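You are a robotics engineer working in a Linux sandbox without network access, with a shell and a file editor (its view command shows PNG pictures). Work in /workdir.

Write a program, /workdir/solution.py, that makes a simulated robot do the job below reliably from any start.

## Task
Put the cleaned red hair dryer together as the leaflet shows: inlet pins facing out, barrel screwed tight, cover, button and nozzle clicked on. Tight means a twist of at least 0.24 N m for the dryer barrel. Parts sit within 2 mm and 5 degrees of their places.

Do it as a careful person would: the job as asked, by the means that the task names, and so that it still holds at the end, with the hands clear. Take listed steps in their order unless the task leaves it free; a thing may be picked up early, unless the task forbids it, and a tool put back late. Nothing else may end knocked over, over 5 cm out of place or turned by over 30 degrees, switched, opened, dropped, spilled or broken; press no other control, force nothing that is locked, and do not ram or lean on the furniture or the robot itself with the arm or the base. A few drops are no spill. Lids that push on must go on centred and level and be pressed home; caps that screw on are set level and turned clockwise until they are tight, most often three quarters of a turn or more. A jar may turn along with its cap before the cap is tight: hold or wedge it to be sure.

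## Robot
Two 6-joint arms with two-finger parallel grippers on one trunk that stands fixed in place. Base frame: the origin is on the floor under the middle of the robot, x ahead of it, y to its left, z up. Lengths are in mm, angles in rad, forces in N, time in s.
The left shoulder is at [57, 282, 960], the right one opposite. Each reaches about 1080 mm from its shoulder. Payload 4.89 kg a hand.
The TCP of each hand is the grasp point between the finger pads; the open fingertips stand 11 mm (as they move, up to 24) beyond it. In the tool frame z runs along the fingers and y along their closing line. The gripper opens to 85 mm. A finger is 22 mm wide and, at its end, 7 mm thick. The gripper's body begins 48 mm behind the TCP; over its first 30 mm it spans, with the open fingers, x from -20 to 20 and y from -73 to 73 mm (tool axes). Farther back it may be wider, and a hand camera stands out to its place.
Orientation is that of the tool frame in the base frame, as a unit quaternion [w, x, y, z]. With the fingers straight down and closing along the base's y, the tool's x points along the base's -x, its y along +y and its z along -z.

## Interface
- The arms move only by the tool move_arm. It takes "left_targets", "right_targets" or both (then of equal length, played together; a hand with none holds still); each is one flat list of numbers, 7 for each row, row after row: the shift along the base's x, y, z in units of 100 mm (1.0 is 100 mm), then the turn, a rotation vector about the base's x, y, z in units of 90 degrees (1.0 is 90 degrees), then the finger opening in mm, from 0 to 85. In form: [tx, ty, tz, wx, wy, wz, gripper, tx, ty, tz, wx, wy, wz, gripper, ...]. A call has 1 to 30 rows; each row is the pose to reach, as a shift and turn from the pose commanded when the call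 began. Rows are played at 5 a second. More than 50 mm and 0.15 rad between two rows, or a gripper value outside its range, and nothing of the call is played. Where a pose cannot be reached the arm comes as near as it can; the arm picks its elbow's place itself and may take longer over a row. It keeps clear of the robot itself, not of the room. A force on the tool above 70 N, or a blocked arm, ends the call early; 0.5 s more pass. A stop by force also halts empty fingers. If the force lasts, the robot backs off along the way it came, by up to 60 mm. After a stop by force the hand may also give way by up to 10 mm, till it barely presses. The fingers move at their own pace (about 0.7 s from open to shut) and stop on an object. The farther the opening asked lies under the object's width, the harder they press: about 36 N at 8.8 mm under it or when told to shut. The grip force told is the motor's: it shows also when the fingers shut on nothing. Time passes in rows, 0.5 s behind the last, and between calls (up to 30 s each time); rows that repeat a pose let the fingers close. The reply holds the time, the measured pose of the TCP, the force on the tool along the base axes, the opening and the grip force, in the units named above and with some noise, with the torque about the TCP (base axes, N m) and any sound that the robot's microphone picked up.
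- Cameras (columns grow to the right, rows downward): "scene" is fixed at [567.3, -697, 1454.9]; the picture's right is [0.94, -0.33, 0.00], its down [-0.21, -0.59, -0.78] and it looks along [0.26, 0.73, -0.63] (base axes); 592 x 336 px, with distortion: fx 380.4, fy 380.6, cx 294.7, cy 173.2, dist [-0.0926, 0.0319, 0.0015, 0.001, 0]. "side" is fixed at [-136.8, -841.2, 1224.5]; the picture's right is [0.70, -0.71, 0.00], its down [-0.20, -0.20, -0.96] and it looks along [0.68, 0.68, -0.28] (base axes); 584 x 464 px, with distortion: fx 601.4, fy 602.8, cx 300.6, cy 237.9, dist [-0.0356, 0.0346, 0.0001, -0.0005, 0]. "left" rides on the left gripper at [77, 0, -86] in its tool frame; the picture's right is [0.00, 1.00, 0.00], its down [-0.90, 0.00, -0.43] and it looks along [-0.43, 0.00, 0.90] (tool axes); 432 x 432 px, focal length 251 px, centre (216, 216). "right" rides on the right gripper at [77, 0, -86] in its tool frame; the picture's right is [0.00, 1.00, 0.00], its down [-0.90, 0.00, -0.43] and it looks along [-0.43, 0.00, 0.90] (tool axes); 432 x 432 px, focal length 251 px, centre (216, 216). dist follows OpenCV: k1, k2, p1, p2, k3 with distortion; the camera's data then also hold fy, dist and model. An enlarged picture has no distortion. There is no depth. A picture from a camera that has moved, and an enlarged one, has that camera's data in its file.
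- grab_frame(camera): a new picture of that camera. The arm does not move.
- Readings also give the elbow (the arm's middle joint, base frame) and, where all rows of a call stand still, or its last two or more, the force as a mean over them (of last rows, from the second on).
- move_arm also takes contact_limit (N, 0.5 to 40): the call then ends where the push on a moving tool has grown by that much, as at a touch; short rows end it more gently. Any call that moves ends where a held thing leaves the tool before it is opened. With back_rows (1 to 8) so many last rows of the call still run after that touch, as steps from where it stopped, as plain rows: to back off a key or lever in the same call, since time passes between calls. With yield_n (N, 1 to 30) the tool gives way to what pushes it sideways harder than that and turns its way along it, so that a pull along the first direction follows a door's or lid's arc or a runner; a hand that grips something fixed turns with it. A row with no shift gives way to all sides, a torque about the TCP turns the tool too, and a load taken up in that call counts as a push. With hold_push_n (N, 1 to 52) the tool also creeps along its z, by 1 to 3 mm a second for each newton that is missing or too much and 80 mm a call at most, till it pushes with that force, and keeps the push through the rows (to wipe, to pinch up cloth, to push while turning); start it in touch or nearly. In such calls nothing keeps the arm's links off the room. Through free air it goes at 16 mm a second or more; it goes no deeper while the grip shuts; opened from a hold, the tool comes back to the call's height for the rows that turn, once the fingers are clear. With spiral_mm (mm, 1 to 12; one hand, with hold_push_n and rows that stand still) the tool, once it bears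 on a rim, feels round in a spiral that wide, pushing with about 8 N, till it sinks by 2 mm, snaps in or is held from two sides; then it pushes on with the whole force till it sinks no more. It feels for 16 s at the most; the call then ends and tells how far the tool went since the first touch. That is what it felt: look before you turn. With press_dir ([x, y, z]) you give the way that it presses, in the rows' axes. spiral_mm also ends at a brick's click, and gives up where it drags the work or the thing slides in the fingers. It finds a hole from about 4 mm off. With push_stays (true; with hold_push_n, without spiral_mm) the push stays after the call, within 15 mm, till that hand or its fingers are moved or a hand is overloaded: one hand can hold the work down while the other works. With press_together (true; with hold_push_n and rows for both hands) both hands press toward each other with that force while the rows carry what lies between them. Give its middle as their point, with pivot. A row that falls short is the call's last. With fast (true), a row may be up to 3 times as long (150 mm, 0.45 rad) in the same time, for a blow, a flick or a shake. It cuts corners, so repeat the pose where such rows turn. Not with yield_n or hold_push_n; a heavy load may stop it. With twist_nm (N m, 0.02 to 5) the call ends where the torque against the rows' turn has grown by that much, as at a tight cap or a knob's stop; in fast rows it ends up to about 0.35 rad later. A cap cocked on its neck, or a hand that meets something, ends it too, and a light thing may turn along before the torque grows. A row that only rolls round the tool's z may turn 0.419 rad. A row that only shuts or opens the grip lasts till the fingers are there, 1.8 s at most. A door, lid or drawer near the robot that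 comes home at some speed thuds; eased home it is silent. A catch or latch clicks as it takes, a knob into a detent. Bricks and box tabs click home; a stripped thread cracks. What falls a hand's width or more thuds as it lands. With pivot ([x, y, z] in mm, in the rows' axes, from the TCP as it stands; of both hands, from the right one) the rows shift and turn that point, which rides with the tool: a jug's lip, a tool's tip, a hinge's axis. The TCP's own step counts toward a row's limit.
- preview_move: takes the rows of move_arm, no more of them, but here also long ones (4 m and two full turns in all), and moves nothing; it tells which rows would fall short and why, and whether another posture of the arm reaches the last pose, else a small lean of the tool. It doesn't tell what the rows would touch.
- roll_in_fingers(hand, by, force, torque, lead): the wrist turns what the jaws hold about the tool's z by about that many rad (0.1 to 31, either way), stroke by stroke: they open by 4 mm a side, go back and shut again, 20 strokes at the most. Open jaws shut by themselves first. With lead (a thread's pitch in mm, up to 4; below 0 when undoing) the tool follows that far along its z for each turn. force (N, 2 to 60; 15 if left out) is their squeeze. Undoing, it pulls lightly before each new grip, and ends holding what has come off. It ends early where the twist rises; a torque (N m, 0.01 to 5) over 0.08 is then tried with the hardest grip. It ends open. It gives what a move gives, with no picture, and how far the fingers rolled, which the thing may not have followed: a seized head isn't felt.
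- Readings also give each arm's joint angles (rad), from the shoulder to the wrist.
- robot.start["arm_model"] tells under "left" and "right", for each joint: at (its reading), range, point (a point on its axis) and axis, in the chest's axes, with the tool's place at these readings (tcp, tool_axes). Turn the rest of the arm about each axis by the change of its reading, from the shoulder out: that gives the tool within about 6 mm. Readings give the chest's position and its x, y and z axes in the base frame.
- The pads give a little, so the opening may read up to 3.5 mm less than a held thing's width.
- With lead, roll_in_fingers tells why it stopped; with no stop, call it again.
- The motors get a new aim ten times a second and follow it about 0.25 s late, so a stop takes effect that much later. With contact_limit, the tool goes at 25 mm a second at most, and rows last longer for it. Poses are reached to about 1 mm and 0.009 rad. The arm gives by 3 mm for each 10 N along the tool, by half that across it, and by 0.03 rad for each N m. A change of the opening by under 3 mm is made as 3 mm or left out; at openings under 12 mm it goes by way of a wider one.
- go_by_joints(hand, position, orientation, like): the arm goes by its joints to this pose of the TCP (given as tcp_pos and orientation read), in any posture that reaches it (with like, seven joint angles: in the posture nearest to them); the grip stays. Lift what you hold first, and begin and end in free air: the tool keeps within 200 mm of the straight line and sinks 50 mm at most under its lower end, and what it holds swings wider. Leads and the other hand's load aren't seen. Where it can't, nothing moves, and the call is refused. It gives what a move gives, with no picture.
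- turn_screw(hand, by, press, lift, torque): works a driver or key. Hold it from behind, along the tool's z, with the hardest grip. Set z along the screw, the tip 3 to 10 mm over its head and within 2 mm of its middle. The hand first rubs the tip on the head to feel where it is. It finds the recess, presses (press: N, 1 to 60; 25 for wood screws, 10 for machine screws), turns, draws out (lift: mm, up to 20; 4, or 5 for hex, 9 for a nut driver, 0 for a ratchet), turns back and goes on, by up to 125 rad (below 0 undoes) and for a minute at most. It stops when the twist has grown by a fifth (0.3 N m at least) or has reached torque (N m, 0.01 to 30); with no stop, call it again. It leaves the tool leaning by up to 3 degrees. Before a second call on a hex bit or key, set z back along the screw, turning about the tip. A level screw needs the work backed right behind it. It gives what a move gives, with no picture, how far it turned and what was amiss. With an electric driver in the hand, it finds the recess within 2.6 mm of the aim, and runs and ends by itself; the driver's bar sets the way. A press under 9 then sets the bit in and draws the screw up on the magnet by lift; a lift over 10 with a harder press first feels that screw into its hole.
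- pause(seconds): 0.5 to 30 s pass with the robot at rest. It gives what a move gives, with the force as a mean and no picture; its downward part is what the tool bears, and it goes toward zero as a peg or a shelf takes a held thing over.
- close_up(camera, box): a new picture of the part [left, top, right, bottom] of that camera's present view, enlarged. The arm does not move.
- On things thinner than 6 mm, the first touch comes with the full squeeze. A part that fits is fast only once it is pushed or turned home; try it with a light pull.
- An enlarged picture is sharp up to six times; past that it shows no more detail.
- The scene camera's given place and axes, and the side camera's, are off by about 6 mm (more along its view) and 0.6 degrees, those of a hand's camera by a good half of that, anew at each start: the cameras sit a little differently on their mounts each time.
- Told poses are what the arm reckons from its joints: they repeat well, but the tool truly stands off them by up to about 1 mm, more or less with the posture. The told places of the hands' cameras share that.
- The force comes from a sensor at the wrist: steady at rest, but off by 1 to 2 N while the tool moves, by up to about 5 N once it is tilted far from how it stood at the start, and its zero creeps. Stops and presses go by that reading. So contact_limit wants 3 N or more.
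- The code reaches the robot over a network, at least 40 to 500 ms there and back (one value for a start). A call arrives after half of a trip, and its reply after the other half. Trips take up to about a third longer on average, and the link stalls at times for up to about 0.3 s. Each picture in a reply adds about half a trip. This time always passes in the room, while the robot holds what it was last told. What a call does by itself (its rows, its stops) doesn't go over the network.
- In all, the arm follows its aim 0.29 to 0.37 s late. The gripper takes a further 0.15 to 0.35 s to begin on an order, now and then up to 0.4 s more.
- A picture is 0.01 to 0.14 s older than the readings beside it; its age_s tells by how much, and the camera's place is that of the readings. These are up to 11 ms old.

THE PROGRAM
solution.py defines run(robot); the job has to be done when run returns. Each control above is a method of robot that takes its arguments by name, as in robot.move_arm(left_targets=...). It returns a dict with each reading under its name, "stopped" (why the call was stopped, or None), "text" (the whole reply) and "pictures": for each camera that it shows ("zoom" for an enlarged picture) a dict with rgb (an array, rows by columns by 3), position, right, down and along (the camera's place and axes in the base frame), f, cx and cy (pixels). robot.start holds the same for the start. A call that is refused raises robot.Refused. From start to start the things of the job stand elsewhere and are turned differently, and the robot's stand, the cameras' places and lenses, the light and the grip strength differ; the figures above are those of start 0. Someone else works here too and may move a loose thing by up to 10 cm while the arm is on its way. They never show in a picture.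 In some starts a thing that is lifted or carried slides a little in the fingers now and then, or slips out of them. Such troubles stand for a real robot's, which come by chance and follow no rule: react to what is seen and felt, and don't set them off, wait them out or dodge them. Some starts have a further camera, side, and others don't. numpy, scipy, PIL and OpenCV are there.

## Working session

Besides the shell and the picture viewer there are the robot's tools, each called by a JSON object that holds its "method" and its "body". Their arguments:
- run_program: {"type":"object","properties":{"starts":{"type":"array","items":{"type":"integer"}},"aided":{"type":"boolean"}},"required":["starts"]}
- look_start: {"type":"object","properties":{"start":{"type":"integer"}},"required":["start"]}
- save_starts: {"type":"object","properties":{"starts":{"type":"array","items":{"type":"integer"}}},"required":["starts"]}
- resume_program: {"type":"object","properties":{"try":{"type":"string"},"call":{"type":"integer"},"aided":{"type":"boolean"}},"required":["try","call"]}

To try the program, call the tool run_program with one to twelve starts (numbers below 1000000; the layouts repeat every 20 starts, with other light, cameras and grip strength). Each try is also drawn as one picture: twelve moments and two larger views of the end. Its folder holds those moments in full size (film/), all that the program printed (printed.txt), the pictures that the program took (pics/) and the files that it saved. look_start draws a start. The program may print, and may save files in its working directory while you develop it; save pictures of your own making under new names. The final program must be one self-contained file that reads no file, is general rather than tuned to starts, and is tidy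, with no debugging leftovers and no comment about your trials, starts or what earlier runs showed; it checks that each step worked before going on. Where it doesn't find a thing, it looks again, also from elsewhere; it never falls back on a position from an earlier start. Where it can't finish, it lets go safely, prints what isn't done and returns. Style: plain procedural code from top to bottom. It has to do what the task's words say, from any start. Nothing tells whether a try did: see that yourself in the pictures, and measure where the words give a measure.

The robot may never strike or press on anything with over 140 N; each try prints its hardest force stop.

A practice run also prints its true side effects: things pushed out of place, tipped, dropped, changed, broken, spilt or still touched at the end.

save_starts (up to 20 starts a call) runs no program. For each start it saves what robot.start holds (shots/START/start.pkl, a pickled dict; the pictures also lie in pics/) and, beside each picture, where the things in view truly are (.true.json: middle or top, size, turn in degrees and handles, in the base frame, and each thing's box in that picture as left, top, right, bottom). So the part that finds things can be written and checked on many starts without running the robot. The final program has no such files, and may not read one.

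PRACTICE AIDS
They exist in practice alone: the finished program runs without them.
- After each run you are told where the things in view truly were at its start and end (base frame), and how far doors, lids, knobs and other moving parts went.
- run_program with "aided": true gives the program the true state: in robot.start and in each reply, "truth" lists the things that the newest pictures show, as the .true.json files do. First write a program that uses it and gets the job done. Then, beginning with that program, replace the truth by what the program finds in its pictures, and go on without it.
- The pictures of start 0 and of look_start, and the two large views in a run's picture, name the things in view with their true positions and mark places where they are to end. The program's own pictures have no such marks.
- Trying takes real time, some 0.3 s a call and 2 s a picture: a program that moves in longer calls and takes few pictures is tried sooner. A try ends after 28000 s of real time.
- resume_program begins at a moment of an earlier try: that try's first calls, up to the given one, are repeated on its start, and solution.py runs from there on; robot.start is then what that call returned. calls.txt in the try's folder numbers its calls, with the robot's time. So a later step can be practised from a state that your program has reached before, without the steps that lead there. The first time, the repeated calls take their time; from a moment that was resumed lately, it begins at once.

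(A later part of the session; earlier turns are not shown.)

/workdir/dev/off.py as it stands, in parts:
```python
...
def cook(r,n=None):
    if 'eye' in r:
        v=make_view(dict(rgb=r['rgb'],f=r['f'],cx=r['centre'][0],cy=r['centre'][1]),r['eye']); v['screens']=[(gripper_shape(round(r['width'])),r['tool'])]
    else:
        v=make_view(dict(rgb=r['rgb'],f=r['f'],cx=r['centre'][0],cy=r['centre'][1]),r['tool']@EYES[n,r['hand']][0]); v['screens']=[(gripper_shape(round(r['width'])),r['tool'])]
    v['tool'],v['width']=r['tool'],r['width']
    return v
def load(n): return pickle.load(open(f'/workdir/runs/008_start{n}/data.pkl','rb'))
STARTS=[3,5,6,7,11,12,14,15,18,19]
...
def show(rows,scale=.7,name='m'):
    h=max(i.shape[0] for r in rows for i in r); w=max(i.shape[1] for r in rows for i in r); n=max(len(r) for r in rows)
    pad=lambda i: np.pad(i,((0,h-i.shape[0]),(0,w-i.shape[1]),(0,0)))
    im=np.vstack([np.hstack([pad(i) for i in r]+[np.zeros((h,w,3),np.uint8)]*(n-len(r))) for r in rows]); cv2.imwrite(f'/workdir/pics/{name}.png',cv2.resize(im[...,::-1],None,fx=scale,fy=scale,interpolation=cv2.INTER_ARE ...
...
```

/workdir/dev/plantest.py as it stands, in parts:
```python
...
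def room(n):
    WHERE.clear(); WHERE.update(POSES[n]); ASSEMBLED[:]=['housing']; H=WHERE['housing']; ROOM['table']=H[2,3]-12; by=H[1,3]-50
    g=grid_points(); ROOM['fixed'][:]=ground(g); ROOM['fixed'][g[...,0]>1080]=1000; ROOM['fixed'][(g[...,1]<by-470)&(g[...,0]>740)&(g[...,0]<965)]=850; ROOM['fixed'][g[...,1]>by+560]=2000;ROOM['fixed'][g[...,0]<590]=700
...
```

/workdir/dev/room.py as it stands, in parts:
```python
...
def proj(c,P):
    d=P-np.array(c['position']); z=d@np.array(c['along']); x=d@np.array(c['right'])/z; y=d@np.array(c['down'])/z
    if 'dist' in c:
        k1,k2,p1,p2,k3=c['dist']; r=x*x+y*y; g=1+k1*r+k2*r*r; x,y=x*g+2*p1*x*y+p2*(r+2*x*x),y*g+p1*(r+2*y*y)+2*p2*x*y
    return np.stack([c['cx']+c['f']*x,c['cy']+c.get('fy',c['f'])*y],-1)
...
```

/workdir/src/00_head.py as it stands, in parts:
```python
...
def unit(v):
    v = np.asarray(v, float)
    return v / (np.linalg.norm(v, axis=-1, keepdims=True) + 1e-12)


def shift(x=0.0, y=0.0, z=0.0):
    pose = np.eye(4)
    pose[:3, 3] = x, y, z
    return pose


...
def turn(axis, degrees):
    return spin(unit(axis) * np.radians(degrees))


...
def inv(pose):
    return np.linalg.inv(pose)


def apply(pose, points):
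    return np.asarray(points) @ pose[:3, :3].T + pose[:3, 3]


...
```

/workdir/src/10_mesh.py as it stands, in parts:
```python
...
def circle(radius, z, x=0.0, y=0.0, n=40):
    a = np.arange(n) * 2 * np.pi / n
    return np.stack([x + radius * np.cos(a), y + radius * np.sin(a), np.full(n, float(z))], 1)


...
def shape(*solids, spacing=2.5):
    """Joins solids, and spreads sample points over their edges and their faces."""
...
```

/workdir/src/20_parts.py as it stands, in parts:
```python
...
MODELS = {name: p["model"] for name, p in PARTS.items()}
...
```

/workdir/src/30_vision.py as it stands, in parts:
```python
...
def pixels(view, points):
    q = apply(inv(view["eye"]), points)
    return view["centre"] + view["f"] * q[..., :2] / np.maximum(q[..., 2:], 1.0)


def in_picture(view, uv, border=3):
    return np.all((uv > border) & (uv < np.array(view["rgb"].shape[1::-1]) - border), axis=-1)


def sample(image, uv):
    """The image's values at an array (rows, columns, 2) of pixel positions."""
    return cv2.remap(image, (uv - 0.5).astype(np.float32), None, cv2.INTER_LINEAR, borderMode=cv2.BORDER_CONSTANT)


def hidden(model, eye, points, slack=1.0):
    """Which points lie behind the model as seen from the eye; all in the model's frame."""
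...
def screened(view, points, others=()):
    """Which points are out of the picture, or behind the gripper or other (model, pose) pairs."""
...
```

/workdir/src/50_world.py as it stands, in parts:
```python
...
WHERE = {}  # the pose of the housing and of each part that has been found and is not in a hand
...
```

View /workdir/pics/m.png

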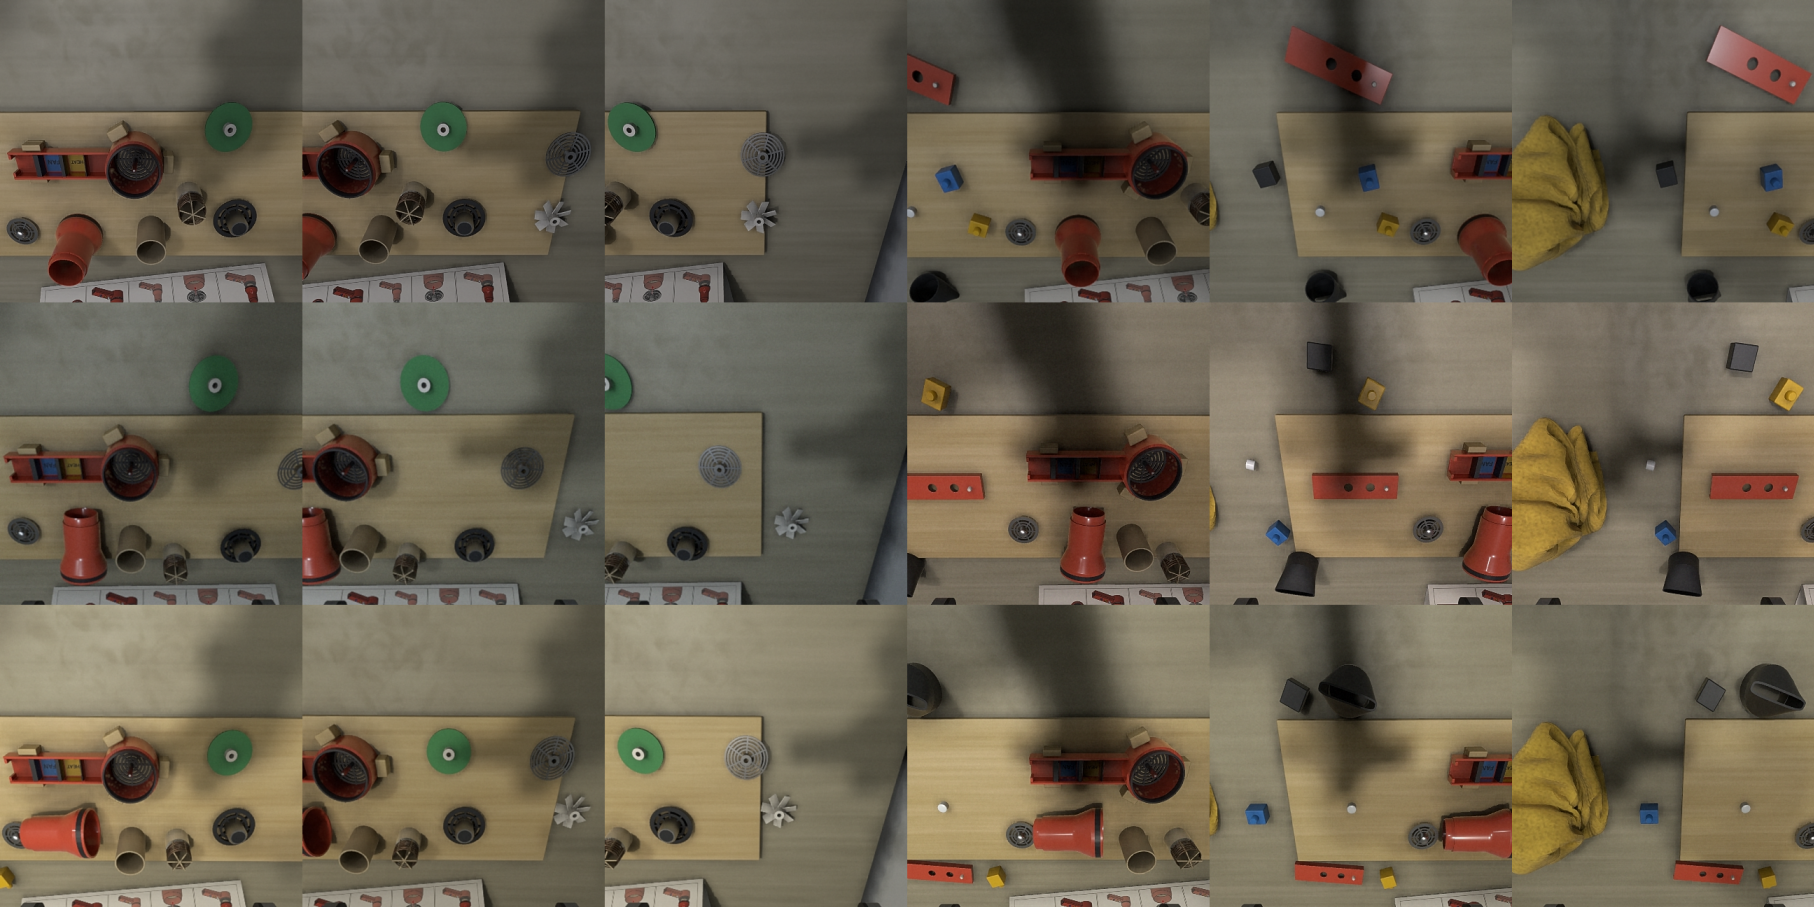

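```bash
cd /workdir && cat > /tmp/d.py <<'E'
exec(open('/workdir/dev/plantest.py').read().split("if __name__")[0])
from collections import defaultdict
S=defaultdict(list)
for n in STARTS:
    room(n); T,D=load(n)
    for k,r in enumerate(D['survey']):
        v=cook(r,n); L=np.log(cv2.GaussianBlur(v['rgb'],(0,0),1)+8); lum=L.mean(2)
        small=cv2.resize(v['rgb'].mean(2).astype(np.uint8),None,fx=.25,fy=.25,interpolation=cv2.INTER_AREA)
        bg=np.log(cv2.resize(cv2.medianBlur(small,41),lum.shape[::-1]).astype(np.float32)+8)
        F=np.dstack([L[...,0]-L[...,1],L[...,2]-L[...,1],lum-bg]); eye=v['eye'][:3,3]
        if n==3 and k==0: print(eye,[ (lambda d: eye+d*(740-eye[2])/d[2])(v['eye'][:3,:3]@[0,(row-v['centre'][1])/v['f'],1])[0] for row in (0,432)])
        for name,pose in WHERE.items():
            m=MODELS[name]; e=apply(inv(pose),eye); i=np.nonzero(np.sum(m['skin_normals']*unit(e-m['skin']),1)>.3)[0][::3]
            i=i[~hidden(m,e,m['skin'][i]+.3*m['skin_normals'][i])]; P=apply(pose,m['skin'][i]); ok=~screened(v,P,[(MODELS[o],WHERE[o]) for o in WHERE if o!=name])
            if ok.mean()<.7: continue
            f=sample(F,pixels(v,P[ok])[None])[0]; c=m['skin_colours'][i][ok]
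            for cc in set(c):
                if (c==cc).sum()>3: S[name,cc].append(np.median(f[c==cc],0))
        for nm,pt in (('board',(200,-40,0)),('board',(-120,0,0)),('table',(0,-120,-12)),('table',(330,-120,-12)),('shirt',(600,40,40))):
            uv=pixels(v,apply(WHERE['housing'],[pt]))
            if in_picture(v,uv).all(): S[nm,''].append(sample(F,uv[None])[0,0])
for k in sorted(S,key=lambda k:k[1]): a=np.array(S[k]); print(f'{k[0]:13s}{k[1]:7s}',len(a),*[np.percentile(a[:,j],[2,50,98]) for j in range(3)])
E
OMP_NUM_THREADS=1 python3 /tmp/d.py; cat dev/room.py
```

```text
[ 657.52   98.83 1160.21] [np.float64(618.4605753395026), np.float64(1082.7692272980476)]
board                56 [-0.49  0.1   0.16] [-0.45 -0.31 -0.22] [-0.41  0.07  0.22]
table                52 [-0.26  0.03  0.73] [-0.25 -0.16 -0.  ] [-0.54 -0.06  0.09]
shirt                10 [0.16 0.2  0.25] [-0.87 -0.8  -0.75] [-0.42 -0.29 -0.24]
housing      black   16 [0.07 0.16 0.3 ] [-0.1  -0.05  0.06] [-1.08 -1.   -0.87]
dryer motor  black   28 [-0.05  0.03  0.1 ] [-0.13 -0.06  0.01] [-1.11 -1.01 -0.92]
heater coil  black   30 [0.09 0.17 0.25] [-0.34 -0.24 -0.17] [-1.03 -0.83 -0.55]
dryer nozzle black   28 [-0.02  0.02  0.08] [-0.14 -0.09  0.03] [-1.46 -1.12 -0.78]
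cord inlet   black   22 [-0.02  0.01  0.06] [-0.18 -0.04  0.01] [-1.21 -0.75 -0.35]
fan switch   blue    27 [-0.5  -0.38 -0.24] [0.24 0.34 0.38] [-0.66 -0.47 -0.02]
lint filter  green   26 [-0.56 -0.5  -0.44] [-0.46 -0.43 -0.35] [-0.41 -0.36 -0.2 ]
dryer motor  grey    28 [0.   0.06 0.11] [-0.22 -0.18 -0.1 ] [-0.9  -0.79 -0.7 ]
heater coil  grey    30 [0.03 0.09 0.15] [-0.28 -0.23 -0.14] [-0.37 -0.21  0.06]
front grille grey    30 [-0.04  0.03  0.09] [-0.13 -0.09 -0.03] [-0.58 -0.45 -0.27]
hair guard   grey    19 [-0.07  0.02  0.08] [-0.15 -0.08  0.  ] [-0.42 -0.3   0.03]
housing      red     16 [0.66 0.69 0.78] [-0.3  -0.26 -0.17] [-1.   -0.82 -0.65]
dryer barrel red     27 [0.7  0.77 0.83] [-0.36 -0.28 -0.22] [-0.61 -0.29 -0.16]
handle cover red     28 [0.58 0.76 0.83] [-0.3  -0.26 -0.1 ] [-0.56 -0.39 -0.05]
heater coil  tan     30 [0.04 0.12 0.18] [-0.31 -0.26 -0.18] [-0.98 -0.77 -0.58]
heat sleeve  tan     27 [0.05 0.13 0.21] [-0.35 -0.29 -0.16] [-1.06 -0.44  0.24]
lint filter  white   26 [-0.06  0.    0.04] [-0.14 -0.08 -0.01] [-0.54  0.25  0.42]
fan wheel    white   20 [-0.04  0.01  0.07] [-0.11 -0.08 -0.01] [0.05 0.15 0.26]
cool button  white   27 [-0.07  0.02  0.05] [-0.1  -0.06  0.01] [-0.06  0.26  0.42]
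handle cover white   25 [0.11 0.31 0.46] [-0.18 -0.1  -0.04] [-0.38 -0.08  0.28]
heat switch  yellow  27 [0.16 0.21 0.29] [-1.2  -0.96 -0.57] [-0.64 -0.4   0.13]
import pickle,json,glob,numpy as np,cv2
by={0:125,1:75,2:25,3:25,4:75,5:75,6:25,7:25,8:125,9:25,10:125,11:125,12:125,13:25,14:125,15:25,16:125,17:75,18:125,19:75}
def proj(c,P):
    d=P-np.array(c['position']); z=d@np.array(c['along']); x=d@np.array(c['right'])/z; y=d@np.array(c['down'])/z
    if 'dist' in c:
        k1,k2,p1,p2,k3=c['dist']; r=x*x+y*y; g=1+k1*r+k2*r*r; x,y=x*g+2*p1*x*y+p2*(r+2*x*x),y*g+p1*(r+2*y*y)+2*p2*x*y
    return np.stack([c['cx']+c['f']*x,c['cy']+c.get('fy',c['f'])*y],-1)
ims=[]
for s,cam in [(0,'left'),(5,'left'),(17,'left'),(1,'scene'),(13,'scene'),(7,'scene')]:
    c=pickle.load(open(f'shots/{s}/start.pkl','rb'))['pictures'][cam]
    y,x=np.meshgrid(np.arange(700,-700,-2.),np.arange(1500,500,-2.))
    im=cv2.remap(c['rgb'],proj(c,np.stack([x,y+by[s],0*x+740],-1)).astype(np.float32)-.5,None,cv2.INTER_LINEAR)
    im=np.clip(255*(im/255)**.7,0,255).astype(np.uint8)
    for a in range(-600,700,100):
        cv2.putText(im,str(a),((700-a)//2-12,10),0,.35,(255,255,0))
        for b in range(600,1500,100): cv2.circle(im,((700-a)//2,(1500-b)//2),1,(0,255,255),-1); cv2.putText(im,str(b),(0,(1500-b)//2),0,.35,(255,255,0))
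    ims.append(im[:,:350] if cam=='left' else im)
W=np.vstack([np.hstack(ims[:3]+[ims[3]]),np.hstack(ims[4:]+[0*ims[0]])])
cv2.imwrite('pics/m.png',cv2.resize(W[...,::-1],None,fx=.85,fy=.85,interpolation=cv2.INTER_AREA))
```

```bash
cd /workdir && cat > /tmp/d.py <<'E'
import cv2,numpy as np
ims=[cv2.imread(f'/workdir/shots/0/pics/000_{c}.png') for c in ('scene','side','left')]
a=cv2.resize(ims[0][60:336,300:520],None,fx=3,fy=3,interpolation=cv2.INTER_CUBIC)
b=cv2.resize(ims[1],None,fx=828/464,fy=828/464,interpolation=cv2.INTER_CUBIC)
cv2.imwrite('/workdir/pics/m.png',np.hstack([a,b[:828]]))
E
python3 /tmp/d.py; ls runs/*/pics | head -0; ls runs
```

```text
002_start0
003_start0
004_start0
005_start0
006_start0
007_start3
007_start5
008_start11
008_start12
008_start14
008_start15
008_start18
008_start19
008_start3
008_start5
008_start6
008_start7
009_start0
010_start0
011_start0
012_start20
012_start40
013_start20
014_start20
015_start20
016_start20
017_start20
```

View /workdir/pics/m.png

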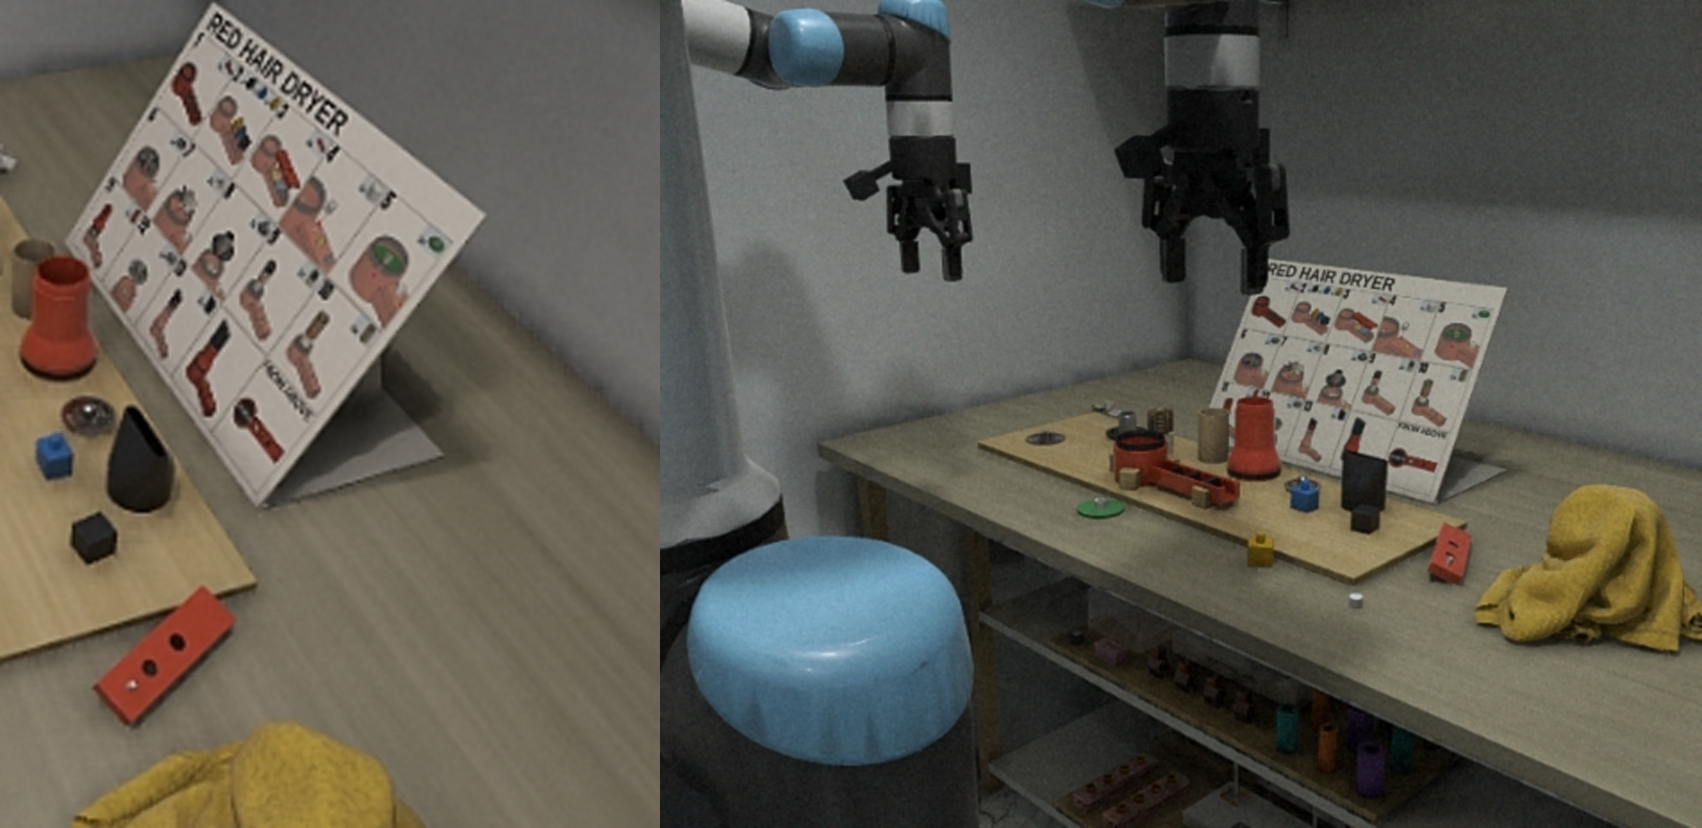

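```bash
cd /workdir && cat > /tmp/d.py <<'E'
import pickle,numpy as np,cv2
from scipy.optimize import least_squares
src=open('/workdir/dev/room.py').read(); exec(src[:src.index('ims=[]')])
exec(open('/workdir/src/00_head.py').read())
P=pickle.load(open('/workdir/shots/0/start.pkl','rb'))['pictures']
sc=np.array([(212,3),(487,213),(258,503),(64,240)])/3+(300,60); sd=(np.array([(1507,288),(1437,500)])-(660,0))/1.7845
def corners(p):
    x,y,yaw,w,h,lean=p; F=shift(x,y,741)@turn(Z,yaw)@turn(Y,lean)
    return apply(F,[(0,w/2,h),(0,-w/2,h),(0,-w/2,0),(0,w/2,0)]),F
r=least_squares(lambda p:np.r_[(proj(P['scene'],corners(p)[0])-sc).ravel(),(proj(P['side'],corners(p)[0][1:3])-sd).ravel()],[1000,100,0,420,300,30]); print(r.x,r.fun.round(1))
# rectify onto the sheet
F=corners(r.x)[1]; a,b=np.meshgrid(np.arange(250,-250,-.5),np.arange(340,-20,-.5)); Q=apply(F,np.stack([0*a,a,b],-1))
im=np.hstack([cv2.remap(P[c]['rgb'],proj(P[c],Q).astype(np.float32)-.5,None,cv2.INTER_CUBIC) for c in ('side','scene')])
cv2.imwrite('/workdir/pics/m.png',cv2.resize(im[...,::-1],None,fx=.8,fy=.8))
E
python3 /tmp/d.py
```

```text
[1002.91572789   62.58375919    1.19635794  414.27863073  300.4190037
   30.36396758] [-0.  -0.6 -1.3 -1.8  0.1 -1.6  0.1  0.4  1.9  1.8  0.3  2.4]
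```

View /workdir/pics/m.png

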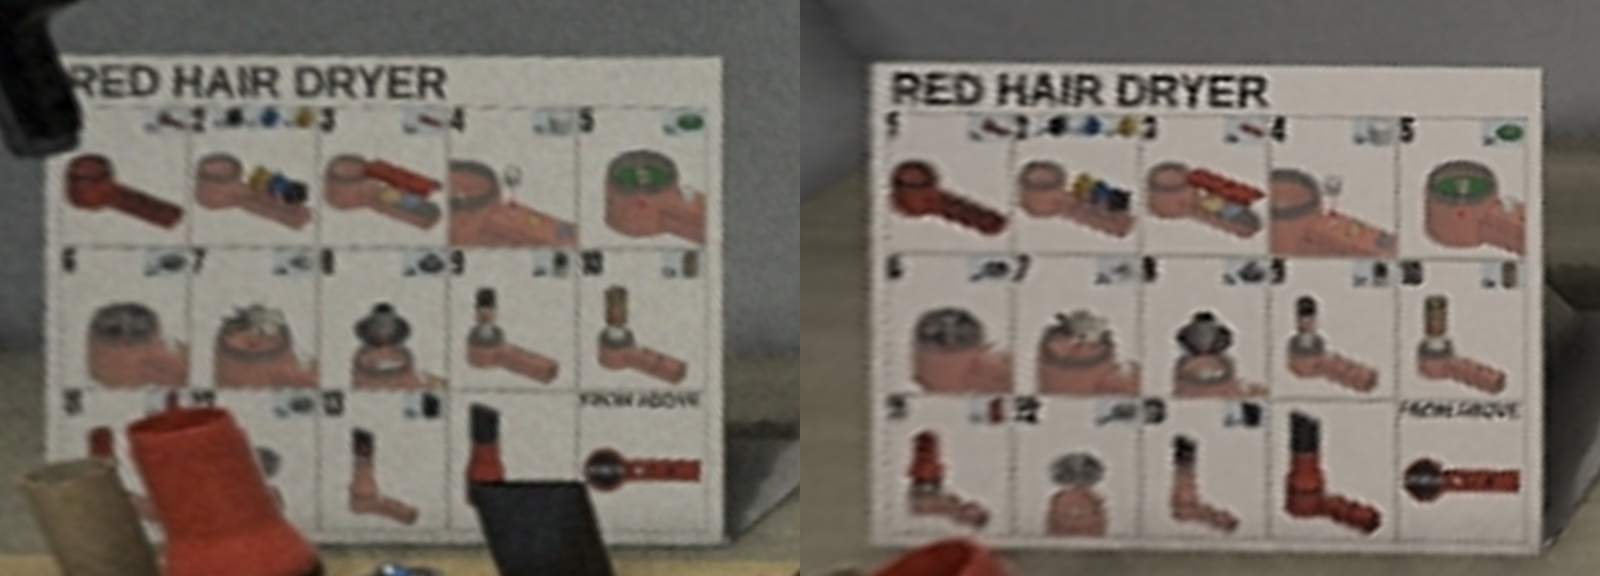

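```bash
cd /workdir && cat > /tmp/d.py <<'E'
exec(open('/workdir/dev/plantest.py').read().split("if __name__")[0])
rows=[]
for n in (3,12):
  room(n); T,D=load(n); H=WHERE['housing']; row=[]
  for r in (D['housing left'][0],D['housing right'][0],D['housing left'][1],D['housing right'][2]):
    v=cook(r,n); x,y=np.meshgrid(np.arange(-80,190,.35),np.arange(75,-75,-.35))
    im=sample(v['rgb'],pixels(v,apply(H,np.stack([x,y,0*x+26],-1)))); im=np.clip(255*(im/255)**.7,0,255).astype(np.uint8)
    for a in range(-80,190,20):
        cv2.putText(im,str(a),(int((a+80)/.35)-8,10),0,.35,(0,0,255))
        for b in range(-60,70,20): cv2.circle(im,(int((a+80)/.35),int((75-b)/.35)),1,(0,255,255),-1); cv2.putText(im,str(b),(0,int((75-b)/.35)),0,.35,(0,0,255))
    row.append(im)
  rows+= [row[:2],row[2:]] if n==3 else [row[:2]]
show(rows,1)
E
OMP_NUM_THREADS=1 python3 /tmp/d.py
```

```text
(no output)
```

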